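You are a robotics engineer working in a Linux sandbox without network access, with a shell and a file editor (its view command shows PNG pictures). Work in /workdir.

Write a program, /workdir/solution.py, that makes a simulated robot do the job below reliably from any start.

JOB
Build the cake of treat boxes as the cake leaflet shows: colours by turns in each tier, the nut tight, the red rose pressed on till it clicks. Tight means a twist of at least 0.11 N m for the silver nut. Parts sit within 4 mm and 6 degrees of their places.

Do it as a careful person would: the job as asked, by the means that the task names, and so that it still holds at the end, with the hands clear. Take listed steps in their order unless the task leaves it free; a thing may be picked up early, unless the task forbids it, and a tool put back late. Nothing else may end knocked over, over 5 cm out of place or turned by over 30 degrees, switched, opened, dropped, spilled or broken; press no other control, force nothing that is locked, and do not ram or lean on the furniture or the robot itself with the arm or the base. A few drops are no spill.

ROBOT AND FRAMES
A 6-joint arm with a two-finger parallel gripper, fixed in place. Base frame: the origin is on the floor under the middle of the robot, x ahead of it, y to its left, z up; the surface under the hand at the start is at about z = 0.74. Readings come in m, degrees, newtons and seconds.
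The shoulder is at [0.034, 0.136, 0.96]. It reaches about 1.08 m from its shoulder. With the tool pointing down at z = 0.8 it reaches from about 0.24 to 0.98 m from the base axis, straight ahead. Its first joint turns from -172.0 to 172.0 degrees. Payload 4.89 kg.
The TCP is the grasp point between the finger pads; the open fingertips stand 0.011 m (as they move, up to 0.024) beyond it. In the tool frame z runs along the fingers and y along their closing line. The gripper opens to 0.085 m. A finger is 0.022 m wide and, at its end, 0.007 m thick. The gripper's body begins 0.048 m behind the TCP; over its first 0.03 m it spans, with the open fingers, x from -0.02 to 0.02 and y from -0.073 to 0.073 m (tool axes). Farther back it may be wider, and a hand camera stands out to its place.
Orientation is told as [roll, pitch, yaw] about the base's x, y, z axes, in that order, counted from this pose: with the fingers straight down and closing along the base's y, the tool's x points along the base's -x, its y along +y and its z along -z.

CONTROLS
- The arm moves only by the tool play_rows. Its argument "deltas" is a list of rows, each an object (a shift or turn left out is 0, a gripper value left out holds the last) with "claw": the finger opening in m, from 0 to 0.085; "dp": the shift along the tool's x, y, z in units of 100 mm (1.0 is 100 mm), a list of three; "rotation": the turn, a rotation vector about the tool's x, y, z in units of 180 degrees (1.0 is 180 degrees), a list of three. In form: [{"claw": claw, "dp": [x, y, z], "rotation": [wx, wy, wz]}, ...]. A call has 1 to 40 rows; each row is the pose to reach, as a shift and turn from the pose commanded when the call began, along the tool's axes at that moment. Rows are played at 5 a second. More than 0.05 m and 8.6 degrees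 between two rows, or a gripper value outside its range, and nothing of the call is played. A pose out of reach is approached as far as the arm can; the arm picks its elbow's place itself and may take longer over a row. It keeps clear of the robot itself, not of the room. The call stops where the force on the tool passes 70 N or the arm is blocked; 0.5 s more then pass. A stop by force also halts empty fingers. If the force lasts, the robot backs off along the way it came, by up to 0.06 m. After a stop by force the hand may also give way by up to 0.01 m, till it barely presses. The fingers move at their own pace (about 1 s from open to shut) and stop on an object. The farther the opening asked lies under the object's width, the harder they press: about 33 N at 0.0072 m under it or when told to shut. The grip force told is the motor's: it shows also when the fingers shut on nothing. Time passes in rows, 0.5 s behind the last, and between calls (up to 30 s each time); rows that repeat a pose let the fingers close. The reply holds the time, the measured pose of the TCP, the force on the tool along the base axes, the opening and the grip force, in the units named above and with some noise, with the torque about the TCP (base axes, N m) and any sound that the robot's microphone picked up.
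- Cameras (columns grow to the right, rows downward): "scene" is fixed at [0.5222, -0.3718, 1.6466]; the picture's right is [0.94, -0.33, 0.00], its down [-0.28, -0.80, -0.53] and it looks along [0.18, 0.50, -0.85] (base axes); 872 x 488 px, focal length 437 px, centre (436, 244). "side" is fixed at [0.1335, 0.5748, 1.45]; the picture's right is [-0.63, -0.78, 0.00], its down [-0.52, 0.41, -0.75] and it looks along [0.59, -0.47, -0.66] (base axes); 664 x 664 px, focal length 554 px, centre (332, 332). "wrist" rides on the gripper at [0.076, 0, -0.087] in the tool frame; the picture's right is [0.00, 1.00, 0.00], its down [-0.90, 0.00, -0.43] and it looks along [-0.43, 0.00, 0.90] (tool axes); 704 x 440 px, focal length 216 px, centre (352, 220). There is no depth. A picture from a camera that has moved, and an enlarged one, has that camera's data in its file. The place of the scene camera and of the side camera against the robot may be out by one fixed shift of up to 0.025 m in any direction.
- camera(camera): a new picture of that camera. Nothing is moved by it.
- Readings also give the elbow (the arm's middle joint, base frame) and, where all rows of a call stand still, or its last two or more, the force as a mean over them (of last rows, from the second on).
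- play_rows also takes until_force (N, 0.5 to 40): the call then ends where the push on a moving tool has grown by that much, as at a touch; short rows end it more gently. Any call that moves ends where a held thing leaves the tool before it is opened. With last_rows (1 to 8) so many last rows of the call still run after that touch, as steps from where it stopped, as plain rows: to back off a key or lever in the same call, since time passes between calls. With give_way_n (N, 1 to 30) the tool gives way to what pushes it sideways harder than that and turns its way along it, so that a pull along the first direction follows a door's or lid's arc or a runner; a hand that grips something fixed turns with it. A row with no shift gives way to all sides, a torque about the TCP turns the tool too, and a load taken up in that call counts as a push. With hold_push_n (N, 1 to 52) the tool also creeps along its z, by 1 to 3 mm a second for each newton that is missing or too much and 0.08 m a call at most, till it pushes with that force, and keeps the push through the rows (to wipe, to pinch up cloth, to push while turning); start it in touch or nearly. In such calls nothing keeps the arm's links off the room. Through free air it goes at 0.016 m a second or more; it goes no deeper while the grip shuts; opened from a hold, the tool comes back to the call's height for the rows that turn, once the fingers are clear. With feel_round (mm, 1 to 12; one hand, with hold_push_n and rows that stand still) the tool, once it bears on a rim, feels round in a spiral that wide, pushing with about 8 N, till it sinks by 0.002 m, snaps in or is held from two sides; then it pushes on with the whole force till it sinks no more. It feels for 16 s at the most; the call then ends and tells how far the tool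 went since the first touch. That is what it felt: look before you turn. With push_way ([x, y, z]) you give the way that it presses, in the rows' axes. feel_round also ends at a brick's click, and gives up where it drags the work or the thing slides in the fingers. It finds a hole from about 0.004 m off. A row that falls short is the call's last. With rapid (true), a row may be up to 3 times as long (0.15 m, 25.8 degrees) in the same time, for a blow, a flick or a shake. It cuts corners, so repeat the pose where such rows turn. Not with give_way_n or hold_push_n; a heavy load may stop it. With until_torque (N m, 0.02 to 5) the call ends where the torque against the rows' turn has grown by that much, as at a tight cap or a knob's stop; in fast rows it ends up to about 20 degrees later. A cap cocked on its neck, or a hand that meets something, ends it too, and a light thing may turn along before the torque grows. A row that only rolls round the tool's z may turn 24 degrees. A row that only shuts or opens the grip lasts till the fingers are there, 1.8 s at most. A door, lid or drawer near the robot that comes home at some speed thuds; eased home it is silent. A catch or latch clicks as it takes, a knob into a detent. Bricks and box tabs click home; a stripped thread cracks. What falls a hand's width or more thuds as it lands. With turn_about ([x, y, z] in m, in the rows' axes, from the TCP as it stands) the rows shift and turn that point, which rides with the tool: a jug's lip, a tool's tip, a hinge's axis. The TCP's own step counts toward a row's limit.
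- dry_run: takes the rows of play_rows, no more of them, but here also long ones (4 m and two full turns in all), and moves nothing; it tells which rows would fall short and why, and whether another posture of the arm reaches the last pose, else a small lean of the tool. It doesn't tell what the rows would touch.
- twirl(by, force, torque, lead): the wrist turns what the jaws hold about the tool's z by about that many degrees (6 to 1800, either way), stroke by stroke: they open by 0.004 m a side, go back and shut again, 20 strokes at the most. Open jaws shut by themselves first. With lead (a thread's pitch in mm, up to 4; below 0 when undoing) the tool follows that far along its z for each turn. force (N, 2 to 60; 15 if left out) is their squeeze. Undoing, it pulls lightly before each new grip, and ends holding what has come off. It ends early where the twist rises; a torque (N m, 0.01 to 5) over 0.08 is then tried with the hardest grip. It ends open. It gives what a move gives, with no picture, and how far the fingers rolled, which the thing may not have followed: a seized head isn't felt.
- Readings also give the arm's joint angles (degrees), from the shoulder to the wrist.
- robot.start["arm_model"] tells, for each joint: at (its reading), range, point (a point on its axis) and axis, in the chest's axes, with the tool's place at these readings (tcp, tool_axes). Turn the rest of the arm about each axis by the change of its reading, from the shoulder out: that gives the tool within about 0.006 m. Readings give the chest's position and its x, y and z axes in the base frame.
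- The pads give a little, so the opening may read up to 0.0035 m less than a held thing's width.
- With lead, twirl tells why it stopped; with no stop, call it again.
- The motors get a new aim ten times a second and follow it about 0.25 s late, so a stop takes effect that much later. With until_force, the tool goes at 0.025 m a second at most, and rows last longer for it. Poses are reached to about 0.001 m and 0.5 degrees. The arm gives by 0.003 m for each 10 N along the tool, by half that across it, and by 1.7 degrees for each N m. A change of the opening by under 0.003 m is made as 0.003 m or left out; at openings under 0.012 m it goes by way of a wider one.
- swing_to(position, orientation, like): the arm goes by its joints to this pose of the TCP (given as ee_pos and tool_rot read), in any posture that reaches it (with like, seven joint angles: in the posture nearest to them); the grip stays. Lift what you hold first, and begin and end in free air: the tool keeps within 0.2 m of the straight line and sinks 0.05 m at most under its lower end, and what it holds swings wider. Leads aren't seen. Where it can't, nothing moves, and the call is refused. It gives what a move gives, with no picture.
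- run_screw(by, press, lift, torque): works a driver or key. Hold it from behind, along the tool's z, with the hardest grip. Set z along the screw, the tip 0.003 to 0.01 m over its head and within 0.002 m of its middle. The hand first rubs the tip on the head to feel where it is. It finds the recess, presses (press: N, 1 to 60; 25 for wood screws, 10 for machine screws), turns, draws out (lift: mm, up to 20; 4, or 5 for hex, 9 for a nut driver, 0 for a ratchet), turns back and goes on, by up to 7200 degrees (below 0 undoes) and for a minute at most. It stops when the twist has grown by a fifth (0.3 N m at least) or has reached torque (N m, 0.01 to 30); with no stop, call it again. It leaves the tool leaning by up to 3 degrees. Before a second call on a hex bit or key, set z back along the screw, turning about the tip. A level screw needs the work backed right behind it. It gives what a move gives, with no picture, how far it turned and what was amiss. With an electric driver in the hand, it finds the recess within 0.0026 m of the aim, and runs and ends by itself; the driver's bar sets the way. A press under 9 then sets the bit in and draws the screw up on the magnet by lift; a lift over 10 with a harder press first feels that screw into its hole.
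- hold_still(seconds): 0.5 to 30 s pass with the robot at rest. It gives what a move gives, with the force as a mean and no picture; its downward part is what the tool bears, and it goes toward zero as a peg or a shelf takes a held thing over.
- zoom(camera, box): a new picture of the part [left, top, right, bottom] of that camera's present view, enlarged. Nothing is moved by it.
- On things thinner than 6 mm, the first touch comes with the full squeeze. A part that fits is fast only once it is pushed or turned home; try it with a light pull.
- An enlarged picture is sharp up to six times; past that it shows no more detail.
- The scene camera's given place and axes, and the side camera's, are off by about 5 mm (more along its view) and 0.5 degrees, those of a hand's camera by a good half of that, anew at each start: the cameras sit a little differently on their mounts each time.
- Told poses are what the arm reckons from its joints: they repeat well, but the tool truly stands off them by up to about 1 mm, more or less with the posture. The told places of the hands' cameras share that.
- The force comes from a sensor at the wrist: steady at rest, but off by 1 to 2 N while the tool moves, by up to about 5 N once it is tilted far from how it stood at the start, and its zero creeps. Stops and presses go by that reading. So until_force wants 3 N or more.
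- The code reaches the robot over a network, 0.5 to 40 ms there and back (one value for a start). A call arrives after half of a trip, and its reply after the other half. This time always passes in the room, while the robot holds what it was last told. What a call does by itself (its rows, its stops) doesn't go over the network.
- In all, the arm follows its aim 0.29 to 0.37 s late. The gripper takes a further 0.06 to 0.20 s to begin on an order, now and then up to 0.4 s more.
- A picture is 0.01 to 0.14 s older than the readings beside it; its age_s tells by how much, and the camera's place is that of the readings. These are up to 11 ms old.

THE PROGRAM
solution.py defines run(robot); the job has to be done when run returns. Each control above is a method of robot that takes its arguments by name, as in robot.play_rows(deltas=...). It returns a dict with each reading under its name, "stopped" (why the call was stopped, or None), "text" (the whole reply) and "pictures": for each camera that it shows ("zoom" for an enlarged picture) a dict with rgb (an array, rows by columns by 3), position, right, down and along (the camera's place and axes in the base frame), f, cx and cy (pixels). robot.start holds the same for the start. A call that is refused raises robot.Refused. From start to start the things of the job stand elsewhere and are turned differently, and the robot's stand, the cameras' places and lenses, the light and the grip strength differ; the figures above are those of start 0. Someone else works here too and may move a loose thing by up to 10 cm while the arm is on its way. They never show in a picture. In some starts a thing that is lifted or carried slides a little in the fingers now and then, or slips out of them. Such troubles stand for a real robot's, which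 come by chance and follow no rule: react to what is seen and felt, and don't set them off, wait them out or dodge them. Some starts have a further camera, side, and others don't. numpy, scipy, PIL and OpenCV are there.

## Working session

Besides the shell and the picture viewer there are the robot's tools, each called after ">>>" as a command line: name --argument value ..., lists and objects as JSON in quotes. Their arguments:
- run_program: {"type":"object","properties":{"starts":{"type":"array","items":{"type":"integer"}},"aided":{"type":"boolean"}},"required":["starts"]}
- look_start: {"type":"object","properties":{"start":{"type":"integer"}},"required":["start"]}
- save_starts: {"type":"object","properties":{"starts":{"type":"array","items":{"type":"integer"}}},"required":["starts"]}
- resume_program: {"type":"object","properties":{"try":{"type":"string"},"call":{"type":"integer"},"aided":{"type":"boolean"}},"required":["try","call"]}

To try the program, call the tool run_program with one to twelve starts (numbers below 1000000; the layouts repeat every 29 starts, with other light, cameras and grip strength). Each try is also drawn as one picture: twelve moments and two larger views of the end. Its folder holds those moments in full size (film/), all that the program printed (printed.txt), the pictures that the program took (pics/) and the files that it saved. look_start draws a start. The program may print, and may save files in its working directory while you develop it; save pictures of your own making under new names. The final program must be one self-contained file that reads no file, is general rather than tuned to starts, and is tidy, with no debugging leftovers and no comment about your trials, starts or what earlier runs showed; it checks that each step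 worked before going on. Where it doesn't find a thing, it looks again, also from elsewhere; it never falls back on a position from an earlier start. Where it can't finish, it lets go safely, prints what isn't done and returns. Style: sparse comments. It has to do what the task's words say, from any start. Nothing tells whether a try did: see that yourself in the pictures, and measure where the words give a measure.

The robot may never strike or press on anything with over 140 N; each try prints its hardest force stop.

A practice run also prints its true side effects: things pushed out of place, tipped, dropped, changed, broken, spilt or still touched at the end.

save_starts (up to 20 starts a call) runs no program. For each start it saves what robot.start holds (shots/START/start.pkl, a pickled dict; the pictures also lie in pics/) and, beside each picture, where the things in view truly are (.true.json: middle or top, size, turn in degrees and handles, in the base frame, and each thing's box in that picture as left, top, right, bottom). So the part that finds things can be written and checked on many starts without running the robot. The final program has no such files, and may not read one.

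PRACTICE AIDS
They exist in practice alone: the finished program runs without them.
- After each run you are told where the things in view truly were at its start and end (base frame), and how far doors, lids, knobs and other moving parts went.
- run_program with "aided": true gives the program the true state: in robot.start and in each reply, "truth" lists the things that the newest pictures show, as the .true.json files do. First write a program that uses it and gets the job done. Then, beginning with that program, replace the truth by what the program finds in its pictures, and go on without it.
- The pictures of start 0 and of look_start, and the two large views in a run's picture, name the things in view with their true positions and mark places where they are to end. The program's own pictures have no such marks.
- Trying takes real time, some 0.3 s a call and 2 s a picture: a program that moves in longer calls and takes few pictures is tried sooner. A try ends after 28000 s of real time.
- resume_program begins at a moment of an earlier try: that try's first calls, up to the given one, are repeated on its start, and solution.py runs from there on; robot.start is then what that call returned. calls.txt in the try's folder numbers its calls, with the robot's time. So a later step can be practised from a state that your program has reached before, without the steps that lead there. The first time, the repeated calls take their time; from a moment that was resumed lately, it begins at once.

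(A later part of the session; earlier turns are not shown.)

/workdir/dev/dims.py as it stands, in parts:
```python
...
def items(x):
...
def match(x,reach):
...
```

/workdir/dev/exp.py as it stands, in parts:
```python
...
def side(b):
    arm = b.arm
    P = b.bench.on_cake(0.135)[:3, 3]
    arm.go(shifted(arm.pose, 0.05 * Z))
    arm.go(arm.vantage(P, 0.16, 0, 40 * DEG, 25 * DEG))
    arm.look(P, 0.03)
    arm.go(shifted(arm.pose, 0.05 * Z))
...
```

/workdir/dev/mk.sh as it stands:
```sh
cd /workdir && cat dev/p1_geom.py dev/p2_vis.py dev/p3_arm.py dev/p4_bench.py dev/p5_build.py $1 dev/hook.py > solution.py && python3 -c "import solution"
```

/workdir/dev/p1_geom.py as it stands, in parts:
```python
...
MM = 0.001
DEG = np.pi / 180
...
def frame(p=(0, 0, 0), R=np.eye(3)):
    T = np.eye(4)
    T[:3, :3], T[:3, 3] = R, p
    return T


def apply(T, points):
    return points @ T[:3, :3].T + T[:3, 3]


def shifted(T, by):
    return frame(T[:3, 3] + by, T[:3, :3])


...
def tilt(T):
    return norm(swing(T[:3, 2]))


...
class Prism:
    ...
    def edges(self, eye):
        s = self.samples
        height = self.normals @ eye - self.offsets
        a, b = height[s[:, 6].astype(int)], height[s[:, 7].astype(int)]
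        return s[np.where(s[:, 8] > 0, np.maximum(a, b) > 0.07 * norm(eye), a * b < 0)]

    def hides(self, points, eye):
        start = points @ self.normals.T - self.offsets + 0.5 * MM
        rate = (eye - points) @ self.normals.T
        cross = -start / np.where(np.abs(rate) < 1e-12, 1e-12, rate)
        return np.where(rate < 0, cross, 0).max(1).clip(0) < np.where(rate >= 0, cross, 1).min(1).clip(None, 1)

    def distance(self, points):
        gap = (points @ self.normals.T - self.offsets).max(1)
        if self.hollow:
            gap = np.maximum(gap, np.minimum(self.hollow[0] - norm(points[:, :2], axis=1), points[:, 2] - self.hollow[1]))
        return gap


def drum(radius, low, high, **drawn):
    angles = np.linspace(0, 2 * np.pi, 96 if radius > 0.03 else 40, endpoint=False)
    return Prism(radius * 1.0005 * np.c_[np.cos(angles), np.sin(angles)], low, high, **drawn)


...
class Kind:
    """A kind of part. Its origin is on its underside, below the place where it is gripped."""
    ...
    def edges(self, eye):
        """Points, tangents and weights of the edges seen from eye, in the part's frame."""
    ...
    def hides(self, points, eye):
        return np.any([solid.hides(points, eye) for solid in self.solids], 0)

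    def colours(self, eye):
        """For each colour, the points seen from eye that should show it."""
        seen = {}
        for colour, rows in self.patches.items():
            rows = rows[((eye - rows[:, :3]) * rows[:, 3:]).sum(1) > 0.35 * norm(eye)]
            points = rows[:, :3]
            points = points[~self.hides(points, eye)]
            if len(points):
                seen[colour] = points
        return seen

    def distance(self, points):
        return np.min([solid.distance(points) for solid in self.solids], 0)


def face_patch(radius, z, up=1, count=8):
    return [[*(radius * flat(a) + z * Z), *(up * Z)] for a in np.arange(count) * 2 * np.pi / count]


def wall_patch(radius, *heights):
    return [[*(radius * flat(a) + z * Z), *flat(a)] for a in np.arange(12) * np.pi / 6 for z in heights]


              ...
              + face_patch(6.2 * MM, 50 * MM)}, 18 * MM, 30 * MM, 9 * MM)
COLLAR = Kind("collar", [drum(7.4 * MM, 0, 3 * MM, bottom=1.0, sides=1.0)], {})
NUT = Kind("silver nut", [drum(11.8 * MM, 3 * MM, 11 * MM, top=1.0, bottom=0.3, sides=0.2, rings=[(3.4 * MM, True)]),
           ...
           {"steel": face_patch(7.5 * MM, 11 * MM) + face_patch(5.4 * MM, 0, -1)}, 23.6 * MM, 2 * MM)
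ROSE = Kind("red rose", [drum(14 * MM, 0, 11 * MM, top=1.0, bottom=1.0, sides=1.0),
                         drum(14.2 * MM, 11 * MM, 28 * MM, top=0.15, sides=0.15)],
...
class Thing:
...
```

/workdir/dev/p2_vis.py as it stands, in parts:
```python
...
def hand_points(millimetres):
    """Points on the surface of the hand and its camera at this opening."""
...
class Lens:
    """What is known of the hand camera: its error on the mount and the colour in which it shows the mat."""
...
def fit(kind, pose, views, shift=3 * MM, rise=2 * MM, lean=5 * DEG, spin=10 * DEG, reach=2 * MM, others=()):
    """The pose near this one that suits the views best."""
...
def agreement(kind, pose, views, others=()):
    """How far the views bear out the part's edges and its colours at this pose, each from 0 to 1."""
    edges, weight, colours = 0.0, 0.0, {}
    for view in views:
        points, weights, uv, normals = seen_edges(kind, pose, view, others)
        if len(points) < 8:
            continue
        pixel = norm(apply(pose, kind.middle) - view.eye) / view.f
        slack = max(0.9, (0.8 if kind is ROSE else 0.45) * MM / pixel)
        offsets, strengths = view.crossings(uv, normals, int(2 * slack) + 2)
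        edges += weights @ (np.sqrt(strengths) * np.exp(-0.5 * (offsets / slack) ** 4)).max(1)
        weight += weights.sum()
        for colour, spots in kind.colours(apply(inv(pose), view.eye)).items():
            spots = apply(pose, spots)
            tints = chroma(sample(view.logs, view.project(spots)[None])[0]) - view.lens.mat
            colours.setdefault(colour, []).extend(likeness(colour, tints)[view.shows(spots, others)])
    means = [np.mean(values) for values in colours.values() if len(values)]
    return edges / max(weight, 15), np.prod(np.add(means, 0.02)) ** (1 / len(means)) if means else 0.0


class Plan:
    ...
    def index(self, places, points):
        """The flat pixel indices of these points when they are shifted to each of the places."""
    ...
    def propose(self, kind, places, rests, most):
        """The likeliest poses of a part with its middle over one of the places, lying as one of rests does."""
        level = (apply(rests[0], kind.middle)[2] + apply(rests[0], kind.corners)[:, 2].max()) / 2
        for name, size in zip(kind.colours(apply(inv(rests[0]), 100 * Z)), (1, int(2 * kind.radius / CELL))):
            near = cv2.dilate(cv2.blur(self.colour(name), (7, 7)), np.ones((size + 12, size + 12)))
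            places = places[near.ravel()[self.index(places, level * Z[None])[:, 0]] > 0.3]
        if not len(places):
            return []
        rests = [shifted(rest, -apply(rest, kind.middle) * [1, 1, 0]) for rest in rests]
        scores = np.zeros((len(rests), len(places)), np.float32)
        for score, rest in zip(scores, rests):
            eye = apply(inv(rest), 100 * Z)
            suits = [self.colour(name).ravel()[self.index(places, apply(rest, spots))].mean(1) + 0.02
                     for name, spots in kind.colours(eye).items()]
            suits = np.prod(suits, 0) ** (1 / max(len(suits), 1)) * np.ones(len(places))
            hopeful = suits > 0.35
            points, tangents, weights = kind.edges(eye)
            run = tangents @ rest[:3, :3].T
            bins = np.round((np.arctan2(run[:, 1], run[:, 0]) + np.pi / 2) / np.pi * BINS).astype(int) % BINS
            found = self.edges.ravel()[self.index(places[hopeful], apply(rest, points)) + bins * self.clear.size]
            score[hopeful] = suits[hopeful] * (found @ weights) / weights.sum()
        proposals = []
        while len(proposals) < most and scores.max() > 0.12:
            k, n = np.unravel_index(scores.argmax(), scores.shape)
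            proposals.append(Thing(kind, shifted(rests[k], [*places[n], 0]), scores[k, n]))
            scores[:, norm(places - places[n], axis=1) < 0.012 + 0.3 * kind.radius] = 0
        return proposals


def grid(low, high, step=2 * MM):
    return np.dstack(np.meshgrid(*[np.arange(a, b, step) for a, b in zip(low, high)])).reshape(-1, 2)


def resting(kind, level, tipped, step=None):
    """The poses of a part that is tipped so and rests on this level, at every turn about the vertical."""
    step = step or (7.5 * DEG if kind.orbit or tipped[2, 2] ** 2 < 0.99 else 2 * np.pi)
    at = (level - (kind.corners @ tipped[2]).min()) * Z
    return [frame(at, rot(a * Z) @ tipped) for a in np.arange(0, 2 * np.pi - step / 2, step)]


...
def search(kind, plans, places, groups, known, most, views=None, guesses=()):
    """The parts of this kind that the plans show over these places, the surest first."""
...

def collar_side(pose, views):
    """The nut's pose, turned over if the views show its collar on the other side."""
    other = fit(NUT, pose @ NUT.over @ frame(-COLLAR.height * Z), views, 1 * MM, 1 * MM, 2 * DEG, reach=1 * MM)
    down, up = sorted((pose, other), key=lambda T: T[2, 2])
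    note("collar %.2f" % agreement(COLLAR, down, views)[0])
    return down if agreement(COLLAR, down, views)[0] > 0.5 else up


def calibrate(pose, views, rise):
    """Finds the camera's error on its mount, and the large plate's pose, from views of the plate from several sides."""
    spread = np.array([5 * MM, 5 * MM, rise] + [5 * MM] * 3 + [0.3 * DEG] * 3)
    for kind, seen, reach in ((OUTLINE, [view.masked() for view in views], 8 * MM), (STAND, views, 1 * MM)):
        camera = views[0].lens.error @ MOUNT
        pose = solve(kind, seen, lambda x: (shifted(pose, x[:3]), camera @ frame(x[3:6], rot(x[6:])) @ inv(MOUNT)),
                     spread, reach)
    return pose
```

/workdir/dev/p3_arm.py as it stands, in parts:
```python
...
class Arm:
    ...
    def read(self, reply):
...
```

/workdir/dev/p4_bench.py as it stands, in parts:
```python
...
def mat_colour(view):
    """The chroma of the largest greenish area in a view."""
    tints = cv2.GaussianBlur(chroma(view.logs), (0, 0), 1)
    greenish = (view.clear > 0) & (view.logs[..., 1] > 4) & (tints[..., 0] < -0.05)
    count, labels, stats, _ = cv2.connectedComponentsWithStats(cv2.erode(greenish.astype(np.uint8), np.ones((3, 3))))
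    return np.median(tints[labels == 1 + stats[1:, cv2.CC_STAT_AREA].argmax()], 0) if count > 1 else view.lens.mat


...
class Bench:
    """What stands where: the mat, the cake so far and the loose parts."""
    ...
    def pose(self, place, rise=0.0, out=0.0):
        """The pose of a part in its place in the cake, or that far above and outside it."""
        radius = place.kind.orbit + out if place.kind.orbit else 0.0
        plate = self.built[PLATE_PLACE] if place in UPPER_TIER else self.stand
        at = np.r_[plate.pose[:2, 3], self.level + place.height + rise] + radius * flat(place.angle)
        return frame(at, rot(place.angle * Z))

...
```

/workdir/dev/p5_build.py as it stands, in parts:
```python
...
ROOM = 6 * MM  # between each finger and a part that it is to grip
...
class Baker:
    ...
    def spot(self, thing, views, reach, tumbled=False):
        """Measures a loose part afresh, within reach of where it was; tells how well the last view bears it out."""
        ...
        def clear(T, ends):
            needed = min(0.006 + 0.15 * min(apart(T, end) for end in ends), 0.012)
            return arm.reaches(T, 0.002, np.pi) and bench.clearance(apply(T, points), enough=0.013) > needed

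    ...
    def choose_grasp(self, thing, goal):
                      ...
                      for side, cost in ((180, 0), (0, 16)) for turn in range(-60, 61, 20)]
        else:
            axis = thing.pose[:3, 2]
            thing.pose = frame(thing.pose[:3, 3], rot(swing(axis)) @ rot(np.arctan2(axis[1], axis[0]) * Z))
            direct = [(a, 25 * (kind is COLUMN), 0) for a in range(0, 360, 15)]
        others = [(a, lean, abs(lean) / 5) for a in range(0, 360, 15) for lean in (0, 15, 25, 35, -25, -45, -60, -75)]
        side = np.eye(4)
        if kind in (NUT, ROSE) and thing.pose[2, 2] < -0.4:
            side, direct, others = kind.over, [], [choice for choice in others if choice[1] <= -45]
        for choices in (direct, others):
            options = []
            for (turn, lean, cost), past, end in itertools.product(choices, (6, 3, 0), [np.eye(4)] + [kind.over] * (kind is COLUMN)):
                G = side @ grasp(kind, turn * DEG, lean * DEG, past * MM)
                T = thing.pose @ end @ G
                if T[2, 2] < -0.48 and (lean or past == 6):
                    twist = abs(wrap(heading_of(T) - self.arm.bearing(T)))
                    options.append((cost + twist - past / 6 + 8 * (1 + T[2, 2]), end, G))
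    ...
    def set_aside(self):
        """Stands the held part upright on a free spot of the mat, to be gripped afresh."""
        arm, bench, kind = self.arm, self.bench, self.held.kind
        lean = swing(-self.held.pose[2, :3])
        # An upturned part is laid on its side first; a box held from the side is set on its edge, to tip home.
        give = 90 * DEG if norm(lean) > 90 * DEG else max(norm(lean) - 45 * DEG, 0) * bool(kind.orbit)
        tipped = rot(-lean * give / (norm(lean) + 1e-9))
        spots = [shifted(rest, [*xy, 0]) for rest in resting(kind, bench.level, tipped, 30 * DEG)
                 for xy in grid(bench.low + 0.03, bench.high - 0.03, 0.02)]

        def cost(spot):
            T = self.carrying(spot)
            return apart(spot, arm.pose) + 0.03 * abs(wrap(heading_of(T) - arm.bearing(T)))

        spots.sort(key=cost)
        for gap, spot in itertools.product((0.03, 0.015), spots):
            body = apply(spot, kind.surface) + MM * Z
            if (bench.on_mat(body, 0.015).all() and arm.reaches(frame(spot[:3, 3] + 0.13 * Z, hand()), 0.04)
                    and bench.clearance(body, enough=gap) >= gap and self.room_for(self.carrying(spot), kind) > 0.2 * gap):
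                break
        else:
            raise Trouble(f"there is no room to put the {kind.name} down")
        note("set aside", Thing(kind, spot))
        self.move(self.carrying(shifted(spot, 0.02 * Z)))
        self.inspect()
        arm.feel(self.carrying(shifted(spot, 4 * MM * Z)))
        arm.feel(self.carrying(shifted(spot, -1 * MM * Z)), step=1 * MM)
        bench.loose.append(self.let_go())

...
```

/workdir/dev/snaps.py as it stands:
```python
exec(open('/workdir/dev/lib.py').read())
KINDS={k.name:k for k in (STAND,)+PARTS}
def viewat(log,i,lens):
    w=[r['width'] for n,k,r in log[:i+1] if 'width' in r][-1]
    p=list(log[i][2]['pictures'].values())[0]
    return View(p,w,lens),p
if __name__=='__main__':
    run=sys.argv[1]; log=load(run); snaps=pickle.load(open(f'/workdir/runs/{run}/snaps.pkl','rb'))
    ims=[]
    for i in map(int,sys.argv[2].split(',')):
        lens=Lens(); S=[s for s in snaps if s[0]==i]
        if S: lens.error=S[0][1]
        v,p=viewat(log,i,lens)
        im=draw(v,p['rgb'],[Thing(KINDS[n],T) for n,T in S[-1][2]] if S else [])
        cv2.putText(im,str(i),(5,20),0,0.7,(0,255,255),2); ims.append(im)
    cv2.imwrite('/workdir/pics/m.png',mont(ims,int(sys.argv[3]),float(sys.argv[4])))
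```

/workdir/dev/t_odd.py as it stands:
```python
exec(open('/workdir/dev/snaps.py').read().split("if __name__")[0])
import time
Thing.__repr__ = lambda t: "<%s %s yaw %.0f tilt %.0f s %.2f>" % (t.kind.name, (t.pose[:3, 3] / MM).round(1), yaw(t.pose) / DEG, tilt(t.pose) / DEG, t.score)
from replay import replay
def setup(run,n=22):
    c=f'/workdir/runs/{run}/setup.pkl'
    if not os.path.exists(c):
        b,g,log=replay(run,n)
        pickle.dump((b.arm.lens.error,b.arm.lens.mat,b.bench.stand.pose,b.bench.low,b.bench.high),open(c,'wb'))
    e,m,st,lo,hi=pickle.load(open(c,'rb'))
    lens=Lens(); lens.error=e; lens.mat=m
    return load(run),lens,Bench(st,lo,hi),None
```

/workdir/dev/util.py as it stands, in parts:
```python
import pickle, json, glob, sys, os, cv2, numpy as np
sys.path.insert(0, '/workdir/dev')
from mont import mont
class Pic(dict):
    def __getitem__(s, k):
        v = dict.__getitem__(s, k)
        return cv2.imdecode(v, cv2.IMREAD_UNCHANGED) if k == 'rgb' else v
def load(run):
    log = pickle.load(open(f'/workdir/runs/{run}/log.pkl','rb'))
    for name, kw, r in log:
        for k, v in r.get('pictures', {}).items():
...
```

```bash
cd /workdir && python3 - <<'EOF'
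import json,glob
n=0
for f in sorted(glob.glob('shots/*/pics/000_scene.true.json')):
    for t in json.load(open(f))['things']:
        if 'nut' in t['name'] or 'silver' in t['name']:
            print(f.split('/')[1],t); n+=1
    if n>5: break
EOF
python3 - <<'EOF'
import re
p='/workdir/dev/p1_geom.py'; s=open(p).read()
old=s[s.index('    def colours(self, eye):'):s.index('    def distance(self, points):\n        return np.min(')]
new='''    def colours(self, pose, eye):
        """For each colour, the points that should show it to this eye when the part is at this pose."""
        eye, seen = apply(inv(pose), eye), {}
        for colour, rows in self.patches.items():
            facing = ((eye - rows[:, :3]) * rows[:, 3:]).sum(1) > 0.35 * norm(eye)
            mirrors_mat = (colour == "steel") & (rows[:, 3:] @ pose[2, :3] < 0.45)
            points = rows[facing & ~mirrors_mat, :3]
            points = points[~self.hides(points, eye)]
            if len(points):
                seen[colour] = apply(pose, points)
        return seen

'''
s=s.replace(old,new)
old=s[s.index('COLLAR = Kind('):s.index('ROSE = Kind(')]
new='''COLLAR = Kind("collar", [drum(7.2 * MM, 0, 2.4 * MM, bottom=1.0, sides=1.0)], {})
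NUT = Kind("silver nut", [drum(11.8 * MM, 2.4 * MM, 12 * MM, top=1.0, bottom=0.4, sides=0.3, rings=[(3.4 * MM, True)]),
                          drum(7.2 * MM, 0, 2.4 * MM, bottom=0.7, sides=0.5, rings=[(3.4 * MM, False)])],
           {"steel": face_patch(7.5 * MM, 12 * MM) + face_patch(9.5 * MM, 2.4 * MM, -1) + wall_patch(11.8 * MM, 5 * MM, 9.5 * MM)},
           23.6 * MM, 2 * MM)
'''
s=s.replace(old,new); open(p,'w').write(s)
p='/workdir/dev/p2_vis.py'; s=open(p).read()
s=s.replace('''in kind.colours(apply(inv(pose), view.eye)).items():
            spots = apply(pose, spots)
''','''in kind.colours(pose, view.eye).items():
''')
s=s.replace('zip(kind.colours(apply(inv(rests[0]), 100 * Z)), (1,','zip(kind.colours(rests[0], 100 * Z), (1,')
s=s.replace('''            eye = apply(inv(rest), 100 * Z)
            suits = [self.colour(name).ravel()[self.index(places, apply(rest, spots))].mean(1) + 0.02
                     for name, spots in kind.colours(eye).items()]''','''            suits = [self.colour(name).ravel()[self.index(places, spots)].mean(1) + 0.02
                     for name, spots in kind.colours(rest, 100 * Z).items()]''')
s=s.replace("            points, tangents, weights = kind.edges(eye)\n            run =","            points, tangents, weights = kind.edges(apply(inv(rest), 100 * Z))\n            run =")
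open(p,'w').write(s)
EOF
grep -n "colours(" dev/p[1-5]_{geom,vis,arm,bench,build}.py 2>/dev/null
```

```text
dev/p1_geom.py:161:    def colours(self, pose, eye):
dev/p2_vis.py:194:        for colour, spots in kind.colours(pose, view.eye).items():
dev/p2_vis.py:248:        for name, size in zip(kind.colours(rests[0], 100 * Z), (1, int(2 * kind.radius / CELL))):
dev/p2_vis.py:257:                     for name, spots in kind.colours(rest, 100 * Z).items()]
```

```bash
cd /workdir && grep -rhoE '\{[^{}]*nut[^{}]*\}' shots/*/pics/*.true.json | head -3; ls shots/3/pics; cat dev/replay.py; cat dev/t_collar.py | head -40
```

```text
000_scene.json
000_scene.png
000_scene.true.json
000_side.json
000_side.png
000_side.true.json
000_wrist.json
000_wrist.png
000_wrist.true.json
"""Replays a logged try offline with its own program (or another); gives the Baker at call n."""
import sys; sys.path.insert(0,'/workdir/dev')
from util import *
class Stop(BaseException): pass
def replay(run, n, src=None, quiet=True):
    log = load(run)
    code = open(src or f'/workdir/runs/{run}/solution.py').read()
    code = code[:code.index('\nimport pickle as _pickle')]
    g = {'__name__': 'replayed'}; exec(compile(code, 'sol', 'exec'), g)
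    np.set_printoptions(precision=2, suppress=True, linewidth=200)
    g['Thing'].__repr__ = lambda t: "<%s %s yaw %.0f tilt %.0f s %.2f>" % (t.kind.name, (t.pose[:3, 3]*1000).round(1), np.degrees(g['yaw'](t.pose)), np.degrees(g['tilt'](t.pose)), t.score)
    class R:
        start = log[0][2]; Refused = RuntimeError; i = 0
        def __getattr__(s, name):
            def call(**kw):
                if s.i >= n or s.i + 1 >= len(log): raise Stop()
                s.i += 1
                assert log[s.i][0] == name, (s.i, log[s.i][0], name)
                return log[s.i][2]
            return call
    r = R()
    g['note'] = (lambda *a: None) if quiet else (lambda *a: print('[%d]' % r.i, *a)); g['snap'] = lambda *a: None
    b = g['Baker'](r)
    try: b.build()
    except Stop: pass
    return b, g, log
def state(b, log):
    T = lambda t: (t.kind.name, t.pose.tolist(), float(t.score))
    s = log[0][2]
    return dict(start={k: s[k] for k in ('arm_model', 'chest position', 'ee_pos', 'tool_rot', 'width', 'contact_force')}, f=float(s['pictures']['wrist']['f']), shape=s['pictures']['wrist']['rgb'].shape,
                error=b.arm.lens.error.tolist(), mat=b.arm.lens.mat.tolist(), bias=np.median(b.arm.biases[-15:], 0).tolist(),
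                stand=b.bench.stand.pose.tolist(), low=b.bench.low.tolist(), high=b.bench.high.tolist(),
                built=[T(t) for t in b.bench.built], loose=[T(t) for t in b.bench.loose], held=T(b.held) if b.held else None)
if __name__ == '__main__':
    b, g, log = replay(sys.argv[1], int(sys.argv[2]))
    open(sys.argv[3], 'w').write('\n\nRESUME = ' + repr(state(b, log)) + '''

def restore(robot):
    S, now = RESUME, robot.start
    robot.start = dict(S["start"], pictures={"wrist": {"f": S["f"], "rgb": np.zeros(S["shape"], np.uint8)}})
    b = Baker(robot)
    b.arm.lens.error, b.arm.lens.mat, b.arm.biases = np.array(S["error"]), np.array(S["mat"], np.float32), [np.array(S["bias"])] * 9
    b.arm.read(now)
    b.bench = Bench(np.array(S["stand"]), np.array(S["low"]), np.array(S["high"]))
    T = lambda t: Thing({k.name: k for k in PARTS}[t[0]], np.array(t[1]), t[2])
    b.bench.built, b.bench.loose, b.held = [T(t) for t in S["built"]], [T(t) for t in S["loose"]], S["held"] and T(S["held"])
    return b
''')
exec(open('/workdir/dev/t_odd.py').read())
def note(*a): pass
log,lens,bench,_=setup('019_start45')
V=[viewat(log,i,lens)[0] for i in (393,395)]; H=[viewat(log,399,lens)[0]]
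U=[viewat(log,i,lens)[0] for i in (368,370)]
def mk(r,h,tot=12):
    return Kind("silver nut", [drum(11.8 * MM, h * MM, tot * MM, top=1.0, bottom=1.0, sides=0.2, rings=[(3.4 * MM, True)]),
                          drum(r * MM, 0, h * MM, top=1.0, bottom=1.0, rings=[(3.4 * MM, False)])],
           {"steel": face_patch(9.5 * MM, tot * MM) + face_patch(9.5 * MM, h*MM, -1)}, 23.6 * MM, 2 * MM)
for r in (7,7.25,7.5,7.8):
  for h in (2,2.5,3,3.5,4):
    K=mk(r,h)
    p=fit(K,frame([0.564,-0.0143,0.761],rot(np.pi*X)),V,lean=0.1*DEG)
    q=fit(K,frame([0.557,0.0173,0.749]),U,lean=0.1*DEG)
    print(r,h,p[:3,3]/MM,np.round([agreement(K,p,[v])[0] for v in V],2),q[:3,3]/MM,np.round([agreement(K,q,[v])[0] for v in U],2))
```

```bash
cd /workdir && python3 - <<'EOF'
p='/workdir/dev/p2_vis.py'; s=open(p).read()
old=s[s.index('def collar_side('):s.index('def calibrate(')]
new='''def collar_side(pose, views):
    """The nut's pose, turned over if the views show its collar on the other side."""
    other = fit(NUT, pose @ NUT.over @ frame(-COLLAR.height * Z), views, 1 * MM, 1 * MM, 2 * DEG, reach=1 * MM)
    upturned, upright = sorted((pose, other), key=lambda T: T[2, 2])
    note("collar %.2f %.2f | %.2f %.2f" % (agreement(COLLAR, upturned, views)[0], agreement(COLLAR, upright, views)[0], agreement(NUT, upturned, views)[0], agreement(NUT, upright, views)[0]))
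    return upturned if agreement(COLLAR, upturned, views)[0] > 0.5 else upright


'''
s=s.replace(old,new); open(p,'w').write(s)
EOF
cat > dev/t_nut3.py <<'EOF'
exec(open('/workdir/dev/t_odd.py').read())
import re,glob
NOTES=[]
def note(*a): NOTES.append(a)
class B(Baker):
    def __init__(s,bench): s.bench=bench
def trial(run,idx,pose,tag):
    log,lens,bench,_=setup(run) if run.startswith('020') else quick(run)
    b=B(bench); thing=Thing(NUT,pose); views=[]; out=[]
    for k,i in enumerate(idx):
        views.append(viewat(log,i,lens)[0]); NOTES.clear()
        s=b.spot(thing,views,(0.03,0.02,0.004)[k],k==1)
        out.append('%d: %.2f z%.1f t%.0f %s'%(i,s,thing.pose[2,3]/MM,tilt(thing.pose)/DEG,[n[0] for n in NOTES if 'collar' in n[0]]))
    print(tag,run,' || '.join(out),flush=True)
def quick(run):
    d='/workdir/runs/'+run; log=load(run); snaps=pickle.load(open(d+'/snaps.pkl','rb'))
    lens=Lens(); lens.error=snaps[0][1]; lens.mat=mat_colour(viewat(log,2,lens)[0])
    m=re.search(r'survey \[([^\]]*)\] \[([^\]]*)\] \[([^\]]*)\]',open(d+'/out.txt').read())
    a=[np.array(x.split(),float) for x in m.groups()]
    return log,lens,Bench(frame(a[0]*MM),a[1],a[2]),None
P=lambda x,y,z=749.4: frame(np.array([x,y,z])*MM)
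if sys.argv[1]=='odd':
    for run,idx,g in (('020_start63',[37,39],(620,20)),('020_start63',[59,61,64],(620,20)),('020_start64',[37,39,41],(675,75)),('020_start66',[37,39,41],(592,63)),('020_start66',[49,51,53],(592,63)),('020_start65',[38,40,42],(520,-43)),('020_start65',[44,46],(520,-43)),('020_start62',[38,40,42],(600,-30)),('020_start62',[109,111],(520,-10))):
        trial(run,idx,P(*g),'rim')
    for run,idx,g in (('020_start62',[65,67,69],(610,-24)),('020_start62',[92,94,96],(591,-6)),('020_start66',[76,78,81],(606,60)),('020_start66',[83,85,87],(606,60)),('020_start66',[127,129,132],(606,60)),('019_start45',[393,395],(564,-14))):
        trial(run,idx,P(*g),'flipped')
    for run,idx,g in (('020_start67',[24,26,28],(634,29)),('020_start67',[46,48,50],(634,29))):
        trial(run,idx,P(*g),'tilted')
else:
  for d in sorted(glob.glob('/workdir/runs/01[4579]_*')):
    run=d.split('/')[-1]; L=[]
    for l in open(d+'/out.txt'):
        m=re.match(r'\[(\d+) .*spot (\w+) ([\d.]+) \[<silver nut \[([^\]]*)\] yaw (-?\d+) tilt (\d+)',l)
        if m and float(m[3])>0.5: L.append(m)
    if not L: continue
    idx=[int(L[0][1])]+([int(L[1][1]),int(L[2][1])] if L[1][2]=='True' else [])
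    trial(run,idx,frame(np.array(L[0][4].split(),float)*MM),'was %s t%s'%(L[0][3],L[0][6]))
EOF
export OMP_NUM_THREADS=1 OPENBLAS_NUM_THREADS=1; (python3 -u dev/t_nut3.py odd > /tmp/a.txt 2>&1 & python3 -u dev/t_nut3.py all > /tmp/b.txt 2>&1; wait); cat /tmp/a.txt /tmp/b.txt
```

```text
rim 020_start63 37: 0.31 z749.4 t0 ['collar 0.49 0.00 | 0.54 0.56'] || 39: 0.86 z761.3 t90 ['collar 0.84 0.23 | 0.84 0.61']
rim 020_start63 59: 0.30 z749.4 t0 ['collar 0.47 0.00 | 0.57 0.54'] || 61: 0.89 z761.1 t90 ['collar 0.84 0.30 | 0.87 0.67'] || 64: 0.86 z760.5 t90 ['collar 0.75 0.38 | 0.86 0.71']
rim 020_start64 37: 0.56 z760.3 t160 ['collar 0.76 0.24 | 0.57 0.59'] || 39: 0.90 z760.2 t90 ['collar 0.89 0.45 | 0.93 0.77'] || 41: 0.00 z760.2 t90 []
rim 020_start66 37: 0.47 z755.9 t160 ['collar 0.64 0.45 | 0.52 0.53'] || 39: 0.89 z760.2 t90 ['collar 0.49 0.89 | 0.79 0.92'] || 41: 0.00 z760.2 t90 []
rim 020_start66 49: 0.35 z763.8 t180 ['collar 0.62 0.00 | 0.63 0.53'] || 51: 0.73 z757.5 t90 ['collar 0.72 0.49 | 0.76 0.76'] || 53: 0.68 z761.1 t87 ['collar 0.46 0.54 | 0.70 0.71']
rim 020_start65 38: 0.54 z763.5 t180 ['collar 0.68 0.28 | 0.64 0.60'] || 40: 0.83 z757.8 t91 ['collar 0.88 0.21 | 0.85 0.70'] || 42: 0.52 z757.8 t91 ['collar 0.74 0.34 | 0.76 0.66']
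rim 020_start65 44: 0.52 z763.6 t180 ['collar 0.67 0.35 | 0.57 0.58'] || 46: 0.85 z758.3 t90 ['collar 0.88 0.35 | 0.87 0.68']
rim 020_start62 38: 0.47 z763.9 t179 ['collar 0.81 0.30 | 0.61 0.50'] || 40: 0.88 z758.9 t91 ['collar 0.89 0.27 | 0.90 0.73'] || 42: 0.78 z756.7 t91 ['collar 0.80 0.27 | 0.81 0.68']
rim 020_start62 109: 0.43 z763.7 t180 ['collar 0.55 0.52 | 0.56 0.55'] || 111: 0.91 z760.7 t90 ['collar 0.90 0.28 | 0.93 0.66']
flipped 020_start62 65: 0.91 z763.5 t179 ['collar 0.77 0.23 | 0.84 0.89'] || 67: 0.78 z760.4 t179 ['collar 0.63 0.46 | 0.82 0.84'] || 69: 0.75 z749.3 t0 ['collar 0.48 0.44 | 0.72 0.73']
flipped 020_start62 92: 0.89 z762.4 t176 ['collar 0.79 0.23 | 0.85 0.92'] || 94: 0.82 z760.4 t179 ['collar 0.70 0.41 | 0.85 0.84'] || 96: 0.48 z760.4 t179 ['collar 0.61 0.33 | 0.72 0.72']
flipped 020_start66 76: 0.91 z763.4 t180 ['collar 0.57 0.00 | 0.79 0.89'] || 78: 0.77 z759.7 t179 ['collar 0.56 0.21 | 0.76 0.82'] || 81: 0.71 z760.6 t179 ['collar 0.52 0.36 | 0.68 0.74']
flipped 020_start66 83: 0.91 z763.4 t179 ['collar 0.54 0.00 | 0.76 0.89'] || 85: 0.80 z746.4 t2 ['collar 0.45 0.13 | 0.76 0.84'] || 87: 0.78 z746.2 t2 ['collar 0.50 0.23 | 0.79 0.81']
flipped 020_start66 127: 0.89 z763.4 t180 ['collar 0.72 0.18 | 0.80 0.87'] || 129: 0.73 z760.8 t179 ['collar 0.58 0.39 | 0.76 0.81'] || 132: 0.50 z760.8 t179 ['collar 0.56 0.29 | 0.66 0.70']
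flipped 019_start45 393: 0.91 z760.8 t177 ['collar 0.69 0.28 | 0.84 0.94'] || 395: 0.78 z759.0 t179 ['collar 0.63 0.34 | 0.85 0.86']
tilted 020_start67 24: 0.52 z745.0 t4 ['collar 0.10 0.04 | 0.39 0.55'] || 26: 0.87 z745.4 t48 ['collar 0.15 0.62 | 0.52 0.90'] || 28: 0.87 z745.7 t48 ['collar 0.17 0.53 | 0.55 0.87']
tilted 020_start67 46: 0.64 z750.0 t0 ['collar 0.35 0.08 | 0.43 0.63'] || 48: 0.88 z746.5 t53 ['collar 0.25 0.58 | 0.57 0.90'] || 50: 0.92 z746.8 t53 ['collar 0.22 0.56 | 0.60 0.90']
was 1.00 t0 014_start11 355: 0.98 z748.8 t0 ['collar 0.13 0.00 | 0.63 0.96']
was 0.99 t0 014_start13 427: 0.98 z749.0 t0 ['collar 0.19 0.13 | 0.68 0.96']
was 0.99 t0 014_start14 364: 0.98 z748.6 t0 ['collar 0.13 0.07 | 0.66 0.96']
was 1.01 t0 014_start15 324: 1.01 z749.8 t0 ['collar 0.24 0.00 | 0.74 0.99']
was 0.99 t0 014_start4 354: 0.98 z748.5 t0 ['collar 0.20 0.15 | 0.68 0.96']
was 0.99 t0 014_start5 348: 0.98 z750.2 t0 ['collar 0.11 0.05 | 0.63 0.96']
was 1.01 t0 014_start6 397: 0.99 z749.2 t0 ['collar 0.16 0.07 | 0.69 0.98']
was 0.99 t0 014_start7 321: 0.98 z749.4 t0 ['collar 0.23 0.14 | 0.69 0.96']
was 0.99 t0 015_start10 328: 0.98 z749.7 t0 ['collar 0.15 0.08 | 0.68 0.96']
was 0.99 t0 015_start12 318: 0.98 z749.8 t0 ['collar 0.17 0.08 | 0.68 0.96']
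was 0.99 t0 015_start16 326: 0.98 z750.1 t0 ['collar 0.11 0.09 | 0.66 0.96']
was 0.99 t0 015_start17 326: 0.98 z748.9 t0 ['collar 0.19 0.13 | 0.60 0.96']
was 1.00 t0 015_start18 320: 1.00 z749.5 t0 ['collar 0.17 0.00 | 0.72 0.98']
was 0.99 t0 015_start19 315: 0.97 z748.6 t0 ['collar 0.09 0.05 | 0.66 0.95']
was 1.00 t0 015_start8 339: 0.98 z750.3 t0 ['collar 0.18 0.00 | 0.66 0.96']
was 0.90 t48 015_start9 350: 0.47 z743.8 t6 ['collar 0.10 0.04 | 0.38 0.50'] || 352: 0.88 z745.4 t47 ['collar 0.08 0.55 | 0.51 0.91'] || 354: 0.93 z745.6 t47 ['collar 0.10 0.58 | 0.56 0.91']
was 0.98 t0 017_start37 330: 0.96 z749.8 t0 ['collar 0.24 0.07 | 0.67 0.95']
was 0.89 t46 017_start38 339: 0.52 z749.6 t0 ['collar 0.28 0.00 | 0.36 0.51'] || 341: 0.88 z744.5 t47 ['collar 0.11 0.40 | 0.52 0.91'] || 343: 0.80 z745.0 t47 ['collar 0.12 0.40 | 0.55 0.86']
was 1.00 t0 017_start39 344: 1.00 z749.3 t0 ['collar 0.10 0.04 | 0.70 0.98']
was 0.99 t0 017_start40 397: 0.98 z748.8 t0 ['collar 0.19 0.11 | 0.64 0.96']
was 1.01 t0 017_start41 328: 1.01 z749.4 t0 ['collar 0.19 0.00 | 0.72 0.99']
was 0.99 t0 017_start42 381: 0.97 z749.2 t0 ['collar 0.17 0.09 | 0.68 0.95']
was 0.99 t0 017_start43 336: 0.98 z749.5 t0 ['collar 0.12 0.08 | 0.66 0.96']
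was 0.99 t0 017_start44 338: 0.97 z749.0 t0 ['collar 0.17 0.06 | 0.65 0.95']
was 1.01 t0 019_start45 368: 1.00 z749.0 t0 ['collar 0.17 0.00 | 0.72 0.98']
was 0.91 t0 019_start46 296: 0.98 z749.4 t0 ['collar 0.02 0.35 | 0.54 0.96']
was 0.92 t0 019_start48 47: 0.87 z748.8 t0 ['collar 0.12 0.45 | 0.50 0.86']
was 0.99 t0 019_start58 367: 0.98 z749.1 t0 ['collar 0.13 0.08 | 0.64 0.96']
was 0.90 t42 019_start59 395: 0.47 z744.3 t4 ['collar 0.10 0.07 | 0.37 0.50'] || 397: 0.77 z743.4 t41 ['collar 0.09 0.50 | 0.48 0.89'] || 399: 0.82 z743.6 t41 ['collar 0.11 0.50 | 0.54 0.88']
was 0.89 t43 019_start60 417: 0.56 z750.8 t1 ['collar 0.27 0.00 | 0.46 0.65'] || 419: 0.73 z745.0 t42 ['collar 0.20 0.47 | 0.52 0.87'] || 421: 0.81 z745.0 t42 ['collar 0.21 0.41 | 0.56 0.88']
was 0.94 t0 019_start61 47: 0.95 z749.3 t0 ['collar 0.15 0.16 | 0.60 0.93']
```

```bash
cd /workdir && python3 - <<'EOF'
p='/workdir/dev/p2_vis.py'; s=open(p).read()
old=s[s.index('def collar_side('):s.index('def calibrate(')]
new='''def collar_side(pose, views):
    """The nut's pose, turned over if the views show its collar on the other side."""
    other = fit(NUT, pose @ NUT.over @ frame(-COLLAR.height * Z), views, 1 * MM, 1 * MM, 2 * DEG, reach=1 * MM)
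    upturned, upright = sorted((pose, other), key=lambda T: T[2, 2])
    above, below = [agreement(COLLAR, T, views)[0] for T in (upturned, upright)]
    note("collar %.2f %.2f" % (above, below))
    return upturned if above > max(below, 0.38) else upright


'''
s=s.replace(old,new)
s=s.replace("np.prod(np.add(means, 0.02)) ** (1 / len(means)) if means else 0.0","np.prod(np.add(means, 0.02)) ** (1 / len(means)) if means else 0.8 * (kind is NUT)")
open(p,'w').write(s)
p='/workdir/dev/p5_build.py'; s=open(p).read()
s=s.replace("side, direct, others = kind.over, [], [choice for choice in others if choice[1] <= -45]",
 "side, direct = kind.over, []\n            others = [(a, lean, cost) for a in range(0, 360, 15) for lean, cost in ((-60, 0), (-45, 10))]")
old=s[s.index("        spots = [shifted(rest, [*xy, 0]) for rest in resting("):s.index("        def cost(spot):")]
new='''        fingers = apply(inv(self.held.pose), hand_points(round((kind.width + 2 * ROOM) / MM)))
        lift = np.clip((kind.corners @ tipped[2]).min() - (fingers @ tipped[2]).min() + 1.2 * MM, 0, 5 * MM)
        spots = [shifted(rest, [*xy, lift]) for rest in resting(kind, bench.level, tipped, 30 * DEG)
                 for xy in grid(bench.low + 0.03, bench.high - 0.03, 0.02)]

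'''
s=s.replace(old,new)
open(p,'w').write(s)
EOF
sh dev/mk.sh dev/fliptest.py
```

```text
(no output)
```

>>> run_program --starts '[62,63,64,65,66]'

```text
start 62: the program ran to its end; ended at 548 s after 206 calls; force stops 0; side effects: none; picture: runs/021_start62/film.png
truly, at the start (base frame, m): cake column middle [0.544, 0.142, 0.771], turned -90.0 degrees; small cake plate middle [0.753, -0.152, 0.775], turned -153.0 degrees; large blue wedge box middle [0.778, 0.243, 0.777], turned -173.0 degrees; large pink wedge box middle [0.614, 0.225, 0.777], turned -160.0 degrees; large blue wedge box middle [0.504, 0.215, 0.777], turned 31.0 degrees; large pink wedge box middle [0.778, 0.334, 0.777], turned 176.0 degrees; large blue wedge box middle [0.674, 0.336, 0.777], turned -170.0 degrees; large pink wedge box middle [0.508, 0.386, 0.777], turned -68.0 degrees; large blue wedge box middle [0.802, 0.43, 0.777], turned 84.0 degrees; large pink wedge box middle [0.647, 0.432, 0.777], turned 149.0 degrees; small green wedge box middle [0.637, -0.094, 0.772], turned 6.0 degrees; small cream wedge box middle [0.64, -0.173, 0.772], turned 171.0 degrees; small green wedge box middle [0.671, -0.276, 0.772], turned 66.0 degrees; small cream wedge box middle [0.549, -0.076, 0.772], turned 20.0 degrees; small green wedge box middle [0.488, -0.191, 0.772], turned 63.0 degrees; small cream wedge box middle [0.499, -0.265, 0.772], turned 120.0 degrees
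truly, at the end (base frame, m): cake column middle [0.544, 0.142, 0.771], turned -90.0 degrees; small cake plate middle [0.753, -0.152, 0.775], turned -153.0 degrees; large blue wedge box middle [0.778, 0.243, 0.777], turned -173.0 degrees; large pink wedge box middle [0.614, 0.225, 0.777], turned -160.0 degrees; large blue wedge box middle [0.504, 0.215, 0.777], turned 31.0 degrees; large pink wedge box middle [0.778, 0.334, 0.777], turned 176.0 degrees; large blue wedge box middle [0.674, 0.336, 0.777], turned -170.0 degrees; large pink wedge box middle [0.508, 0.386, 0.777], turned -68.0 degrees; large blue wedge box middle [0.802, 0.43, 0.777], turned 84.0 degrees; large pink wedge box middle [0.647, 0.432, 0.777], turned 149.0 degrees; small green wedge box middle [0.637, -0.094, 0.772], turned 6.0 degrees; small cream wedge box middle [0.64, -0.173, 0.772], turned 171.0 degrees; small green wedge box middle [0.671, -0.276, 0.772], turned 66.0 degrees; small cream wedge box middle [0.549, -0.076, 0.772], turned 20.0 degrees; small green wedge box middle [0.488, -0.191, 0.772], turned 63.0 degrees; small cream wedge box middle [0.499, -0.265, 0.772], turned 120.0 degrees

start 63: the program ran to its end; ended at 721 s after 246 calls; force stops 0; side effects: none; picture: runs/021_start63/film.png
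truly, at the start (base frame, m): cake column middle [0.653, 0.1, 0.771], turned 178.0 degrees; small cake plate middle [0.854, -0.152, 0.775], turned -90.0 degrees; large blue wedge box middle [0.934, 0.18, 0.777], turned 90.0 degrees; large pink wedge box middle [0.774, 0.191, 0.777], turned 171.0 degrees; large blue wedge box middle [0.67, 0.193, 0.777], turned -177.0 degrees; large pink wedge box middle [0.878, 0.284, 0.777], turned 176.0 degrees; large blue wedge box middle [0.774, 0.286, 0.777], turned -170.0 degrees; large pink wedge box middle [0.611, 0.287, 0.777], turned -161.0 degrees; large blue wedge box middle [0.907, 0.378, 0.777], turned -63.0 degrees; large pink wedge box middle [0.689, 0.386, 0.777], turned -20.0 degrees; small green wedge box middle [0.74, -0.134, 0.772], turned -173.0 degrees; small cream wedge box middle [0.77, -0.267, 0.772], turned 171.0 degrees; small green wedge box middle [0.839, -0.298, 0.772], turned 146.0 degrees; small cream wedge box middle [0.655, -0.135, 0.772], turned 176.0 degrees; small green wedge box middle [0.631, -0.22, 0.772], turned 145.0 degrees; small cream wedge box middle [0.635, -0.31, 0.772], turned -157.0 degrees
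truly, at the end (base frame, m): cake column middle [0.653, 0.1, 0.771], turned 178.0 degrees; small cake plate middle [0.854, -0.152, 0.775], turned -90.0 degrees; large blue wedge box middle [0.934, 0.18, 0.777], turned 90.0 degrees; large pink wedge box middle [0.774, 0.191, 0.777], turned 171.0 degrees; large blue wedge box middle [0.67, 0.193, 0.777], turned -177.0 degrees; large pink wedge box middle [0.878, 0.284, 0.777], turned 176.0 degrees; large blue wedge box middle [0.774, 0.286, 0.777], turned -170.0 degrees; large pink wedge box middle [0.611, 0.287, 0.777], turned -161.0 degrees; large blue wedge box middle [0.907, 0.378, 0.777], turned -63.0 degrees; large pink wedge box middle [0.689, 0.386, 0.777], turned -20.0 degrees; small green wedge box middle [0.74, -0.134, 0.772], turned -173.0 degrees; small cream wedge box middle [0.77, -0.267, 0.772], turned 171.0 degrees; small green wedge box middle [0.839, -0.298, 0.772], turned 146.0 degrees; small cream wedge box middle [0.655, -0.135, 0.772], turned 176.0 degrees; small green wedge box middle [0.631, -0.22, 0.772], turned 145.0 degrees; small cream wedge box middle [0.635, -0.31, 0.772], turned -157.0 degrees

start 64: the program ran to its end; ended at 955 s after 347 calls; force stops 0; side effects: none; picture: runs/021_start64/film.png
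truly, at the start (base frame, m): cake column middle [0.642, 0.195, 0.771], turned 175.0 degrees; small cake plate middle [0.944, -0.115, 0.775], turned -163.0 degrees; large blue wedge box middle [0.928, 0.243, 0.777], turned -173.0 degrees; large pink wedge box middle [0.824, 0.241, 0.777], turned 171.0 degrees; large blue wedge box middle [0.667, 0.265, 0.777], turned 86.0 degrees; large pink wedge box middle [0.928, 0.334, 0.777], turned 176.0 degrees; large blue wedge box middle [0.824, 0.336, 0.777], turned -170.0 degrees; large pink wedge box middle [0.719, 0.386, 0.777], turned -51.0 degrees; large blue wedge box middle [0.99, 0.446, 0.777], turned -142.0 degrees; large pink wedge box middle [0.857, 0.445, 0.777], turned -136.0 degrees; small green wedge box middle [0.79, -0.084, 0.772], turned -173.0 degrees; small cream wedge box middle [0.79, -0.173, 0.772], turned 171.0 degrees; small green wedge box middle [0.868, -0.243, 0.772], turned -125.0 degrees; small cream wedge box middle [0.685, -0.049, 0.772], turned -22.0 degrees; small green wedge box middle [0.709, -0.135, 0.772], turned -149.0 degrees; small cream wedge box middle [0.743, -0.261, 0.772], turned -2.0 degrees
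truly, at the end (base frame, m): cake column middle [0.642, 0.195, 0.771], turned 175.0 degrees; small cake plate middle [0.944, -0.115, 0.775], turned -163.0 degrees; large blue wedge box middle [0.928, 0.243, 0.777], turned -173.0 degrees; large pink wedge box middle [0.824, 0.241, 0.777], turned 171.0 degrees; large blue wedge box middle [0.667, 0.265, 0.777], turned 86.0 degrees; large pink wedge box middle [0.928, 0.334, 0.777], turned 176.0 degrees; large blue wedge box middle [0.824, 0.336, 0.777], turned -170.0 degrees; large pink wedge box middle [0.719, 0.386, 0.777], turned -51.0 degrees; large blue wedge box middle [0.99, 0.446, 0.777], turned -142.0 degrees; large pink wedge box middle [0.857, 0.445, 0.777], turned -136.0 degrees; small green wedge box middle [0.79, -0.084, 0.772], turned -173.0 degrees; small cream wedge box middle [0.79, -0.173, 0.772], turned 171.0 degrees; small green wedge box middle [0.868, -0.243, 0.772], turned -125.0 degrees; small cream wedge box middle [0.685, -0.049, 0.772], turned -22.0 degrees; small green wedge box middle [0.709, -0.135, 0.772], turned -149.0 degrees; small cream wedge box middle [0.743, -0.261, 0.772], turned -2.0 degrees

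start 65: the program ran to its end; ended at 976 s after 363 calls; force stops 0; side effects: none; picture: runs/021_start65/film.png
truly, at the start (base frame, m): cake column middle [0.478, 0.119, 0.761], turned -54.0 degrees; small cake plate middle [0.778, -0.218, 0.775], turned 148.0 degrees; large blue wedge box middle [0.778, 0.193, 0.777], turned -173.0 degrees; large pink wedge box middle [0.674, 0.191, 0.777], turned 171.0 degrees; large blue wedge box middle [0.499, 0.208, 0.777], turned 6.0 degrees; large pink wedge box middle [0.778, 0.283, 0.777], turned 176.0 degrees; large blue wedge box middle [0.674, 0.285, 0.777], turned -170.0 degrees; large pink wedge box middle [0.517, 0.303, 0.777], turned 105.0 degrees; large blue wedge box middle [0.778, 0.375, 0.777], turned 171.0 degrees; large pink wedge box middle [0.674, 0.376, 0.777], turned -177.0 degrees; small green wedge box middle [0.616, -0.163, 0.772], turned -178.0 degrees; small cream wedge box middle [0.657, -0.242, 0.772], turned 103.0 degrees; small green wedge box middle [0.61, -0.345, 0.772], turned 15.0 degrees; small cream wedge box middle [0.555, -0.135, 0.772], turned 176.0 degrees; small green wedge box middle [0.536, -0.245, 0.772], turned 138.0 degrees; small cream wedge box middle [0.533, -0.328, 0.772], turned 84.0 degrees
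truly, at the end (base frame, m): cake column middle [0.478, 0.119, 0.761], turned -54.0 degrees; small cake plate middle [0.778, -0.218, 0.775], turned 148.0 degrees; large blue wedge box middle [0.778, 0.193, 0.777], turned -173.0 degrees; large pink wedge box middle [0.674, 0.191, 0.777], turned 171.0 degrees; large blue wedge box middle [0.499, 0.208, 0.777], turned 6.0 degrees; large pink wedge box middle [0.778, 0.283, 0.777], turned 176.0 degrees; large blue wedge box middle [0.674, 0.285, 0.777], turned -170.0 degrees; large pink wedge box middle [0.517, 0.303, 0.777], turned 105.0 degrees; large blue wedge box middle [0.778, 0.375, 0.777], turned 171.0 degrees; large pink wedge box middle [0.674, 0.376, 0.777], turned -177.0 degrees; small green wedge box middle [0.616, -0.163, 0.772], turned -178.0 degrees; small cream wedge box middle [0.657, -0.242, 0.772], turned 103.0 degrees; small green wedge box middle [0.61, -0.345, 0.772], turned 15.0 degrees; small cream wedge box middle [0.555, -0.135, 0.772], turned 176.0 degrees; small green wedge box middle [0.536, -0.245, 0.772], turned 138.0 degrees; small cream wedge box middle [0.533, -0.328, 0.772], turned 84.0 degrees

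start 66: the program ran to its end; ended at 419 s after 169 calls; force stops 0; side effects: none; picture: runs/021_start66/film.png
truly, at the start (base frame, m): cake column middle [0.64, 0.266, 0.771], turned -38.0 degrees; small cake plate middle [0.848, -0.22, 0.775], turned 0.0 degrees; large blue wedge box middle [0.859, 0.193, 0.777], turned 177.0 degrees; large pink wedge box middle [0.724, 0.191, 0.777], turned 171.0 degrees; large blue wedge box middle [0.62, 0.192, 0.777], turned -177.0 degrees; large pink wedge box middle [0.828, 0.283, 0.777], turned 176.0 degrees; large blue wedge box middle [0.724, 0.285, 0.777], turned -170.0 degrees; large pink wedge box middle [0.566, 0.343, 0.777], turned 167.0 degrees; large blue wedge box middle [0.851, 0.361, 0.777], turned 0.0 degrees; large pink wedge box middle [0.724, 0.376, 0.777], turned -177.0 degrees; small green wedge box middle [0.677, -0.118, 0.772], turned -89.0 degrees; small cream wedge box middle [0.739, -0.25, 0.772], turned -99.0 degrees; small green wedge box middle [0.759, -0.333, 0.772], turned -62.0 degrees; small cream wedge box middle [0.544, -0.126, 0.772], turned 167.0 degrees; small green wedge box middle [0.545, -0.236, 0.772], turned 19.0 degrees; small cream wedge box middle [0.583, -0.33, 0.772], turned 100.0 degrees
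truly, at the end (base frame, m): cake column middle [0.64, 0.266, 0.771], turned -38.0 degrees; small cake plate middle [0.848, -0.22, 0.775], turned 0.0 degrees; large blue wedge box middle [0.859, 0.193, 0.777], turned 177.0 degrees; large pink wedge box middle [0.724, 0.191, 0.777], turned 171.0 degrees; large blue wedge box middle [0.62, 0.192, 0.777], turned -177.0 degrees; large pink wedge box middle [0.828, 0.283, 0.777], turned 176.0 degrees; large blue wedge box middle [0.724, 0.285, 0.777], turned -170.0 degrees; large pink wedge box middle [0.566, 0.343, 0.777], turned 167.0 degrees; large blue wedge box middle [0.851, 0.361, 0.777], turned 0.0 degrees; large pink wedge box middle [0.724, 0.376, 0.777], turned -177.0 degrees; small green wedge box middle [0.672, -0.118, 0.772], turned -89.0 degrees; small cream wedge box middle [0.739, -0.25, 0.772], turned -99.0 degrees; small green wedge box middle [0.759, -0.333, 0.772], turned -62.0 degrees; small cream wedge box middle [0.544, -0.126, 0.772], turned 167.0 degrees; small green wedge box middle [0.545, -0.236, 0.772], turned 19.0 degrees; small cream wedge box middle [0.583, -0.33, 0.772], turned 100.0 degrees
```

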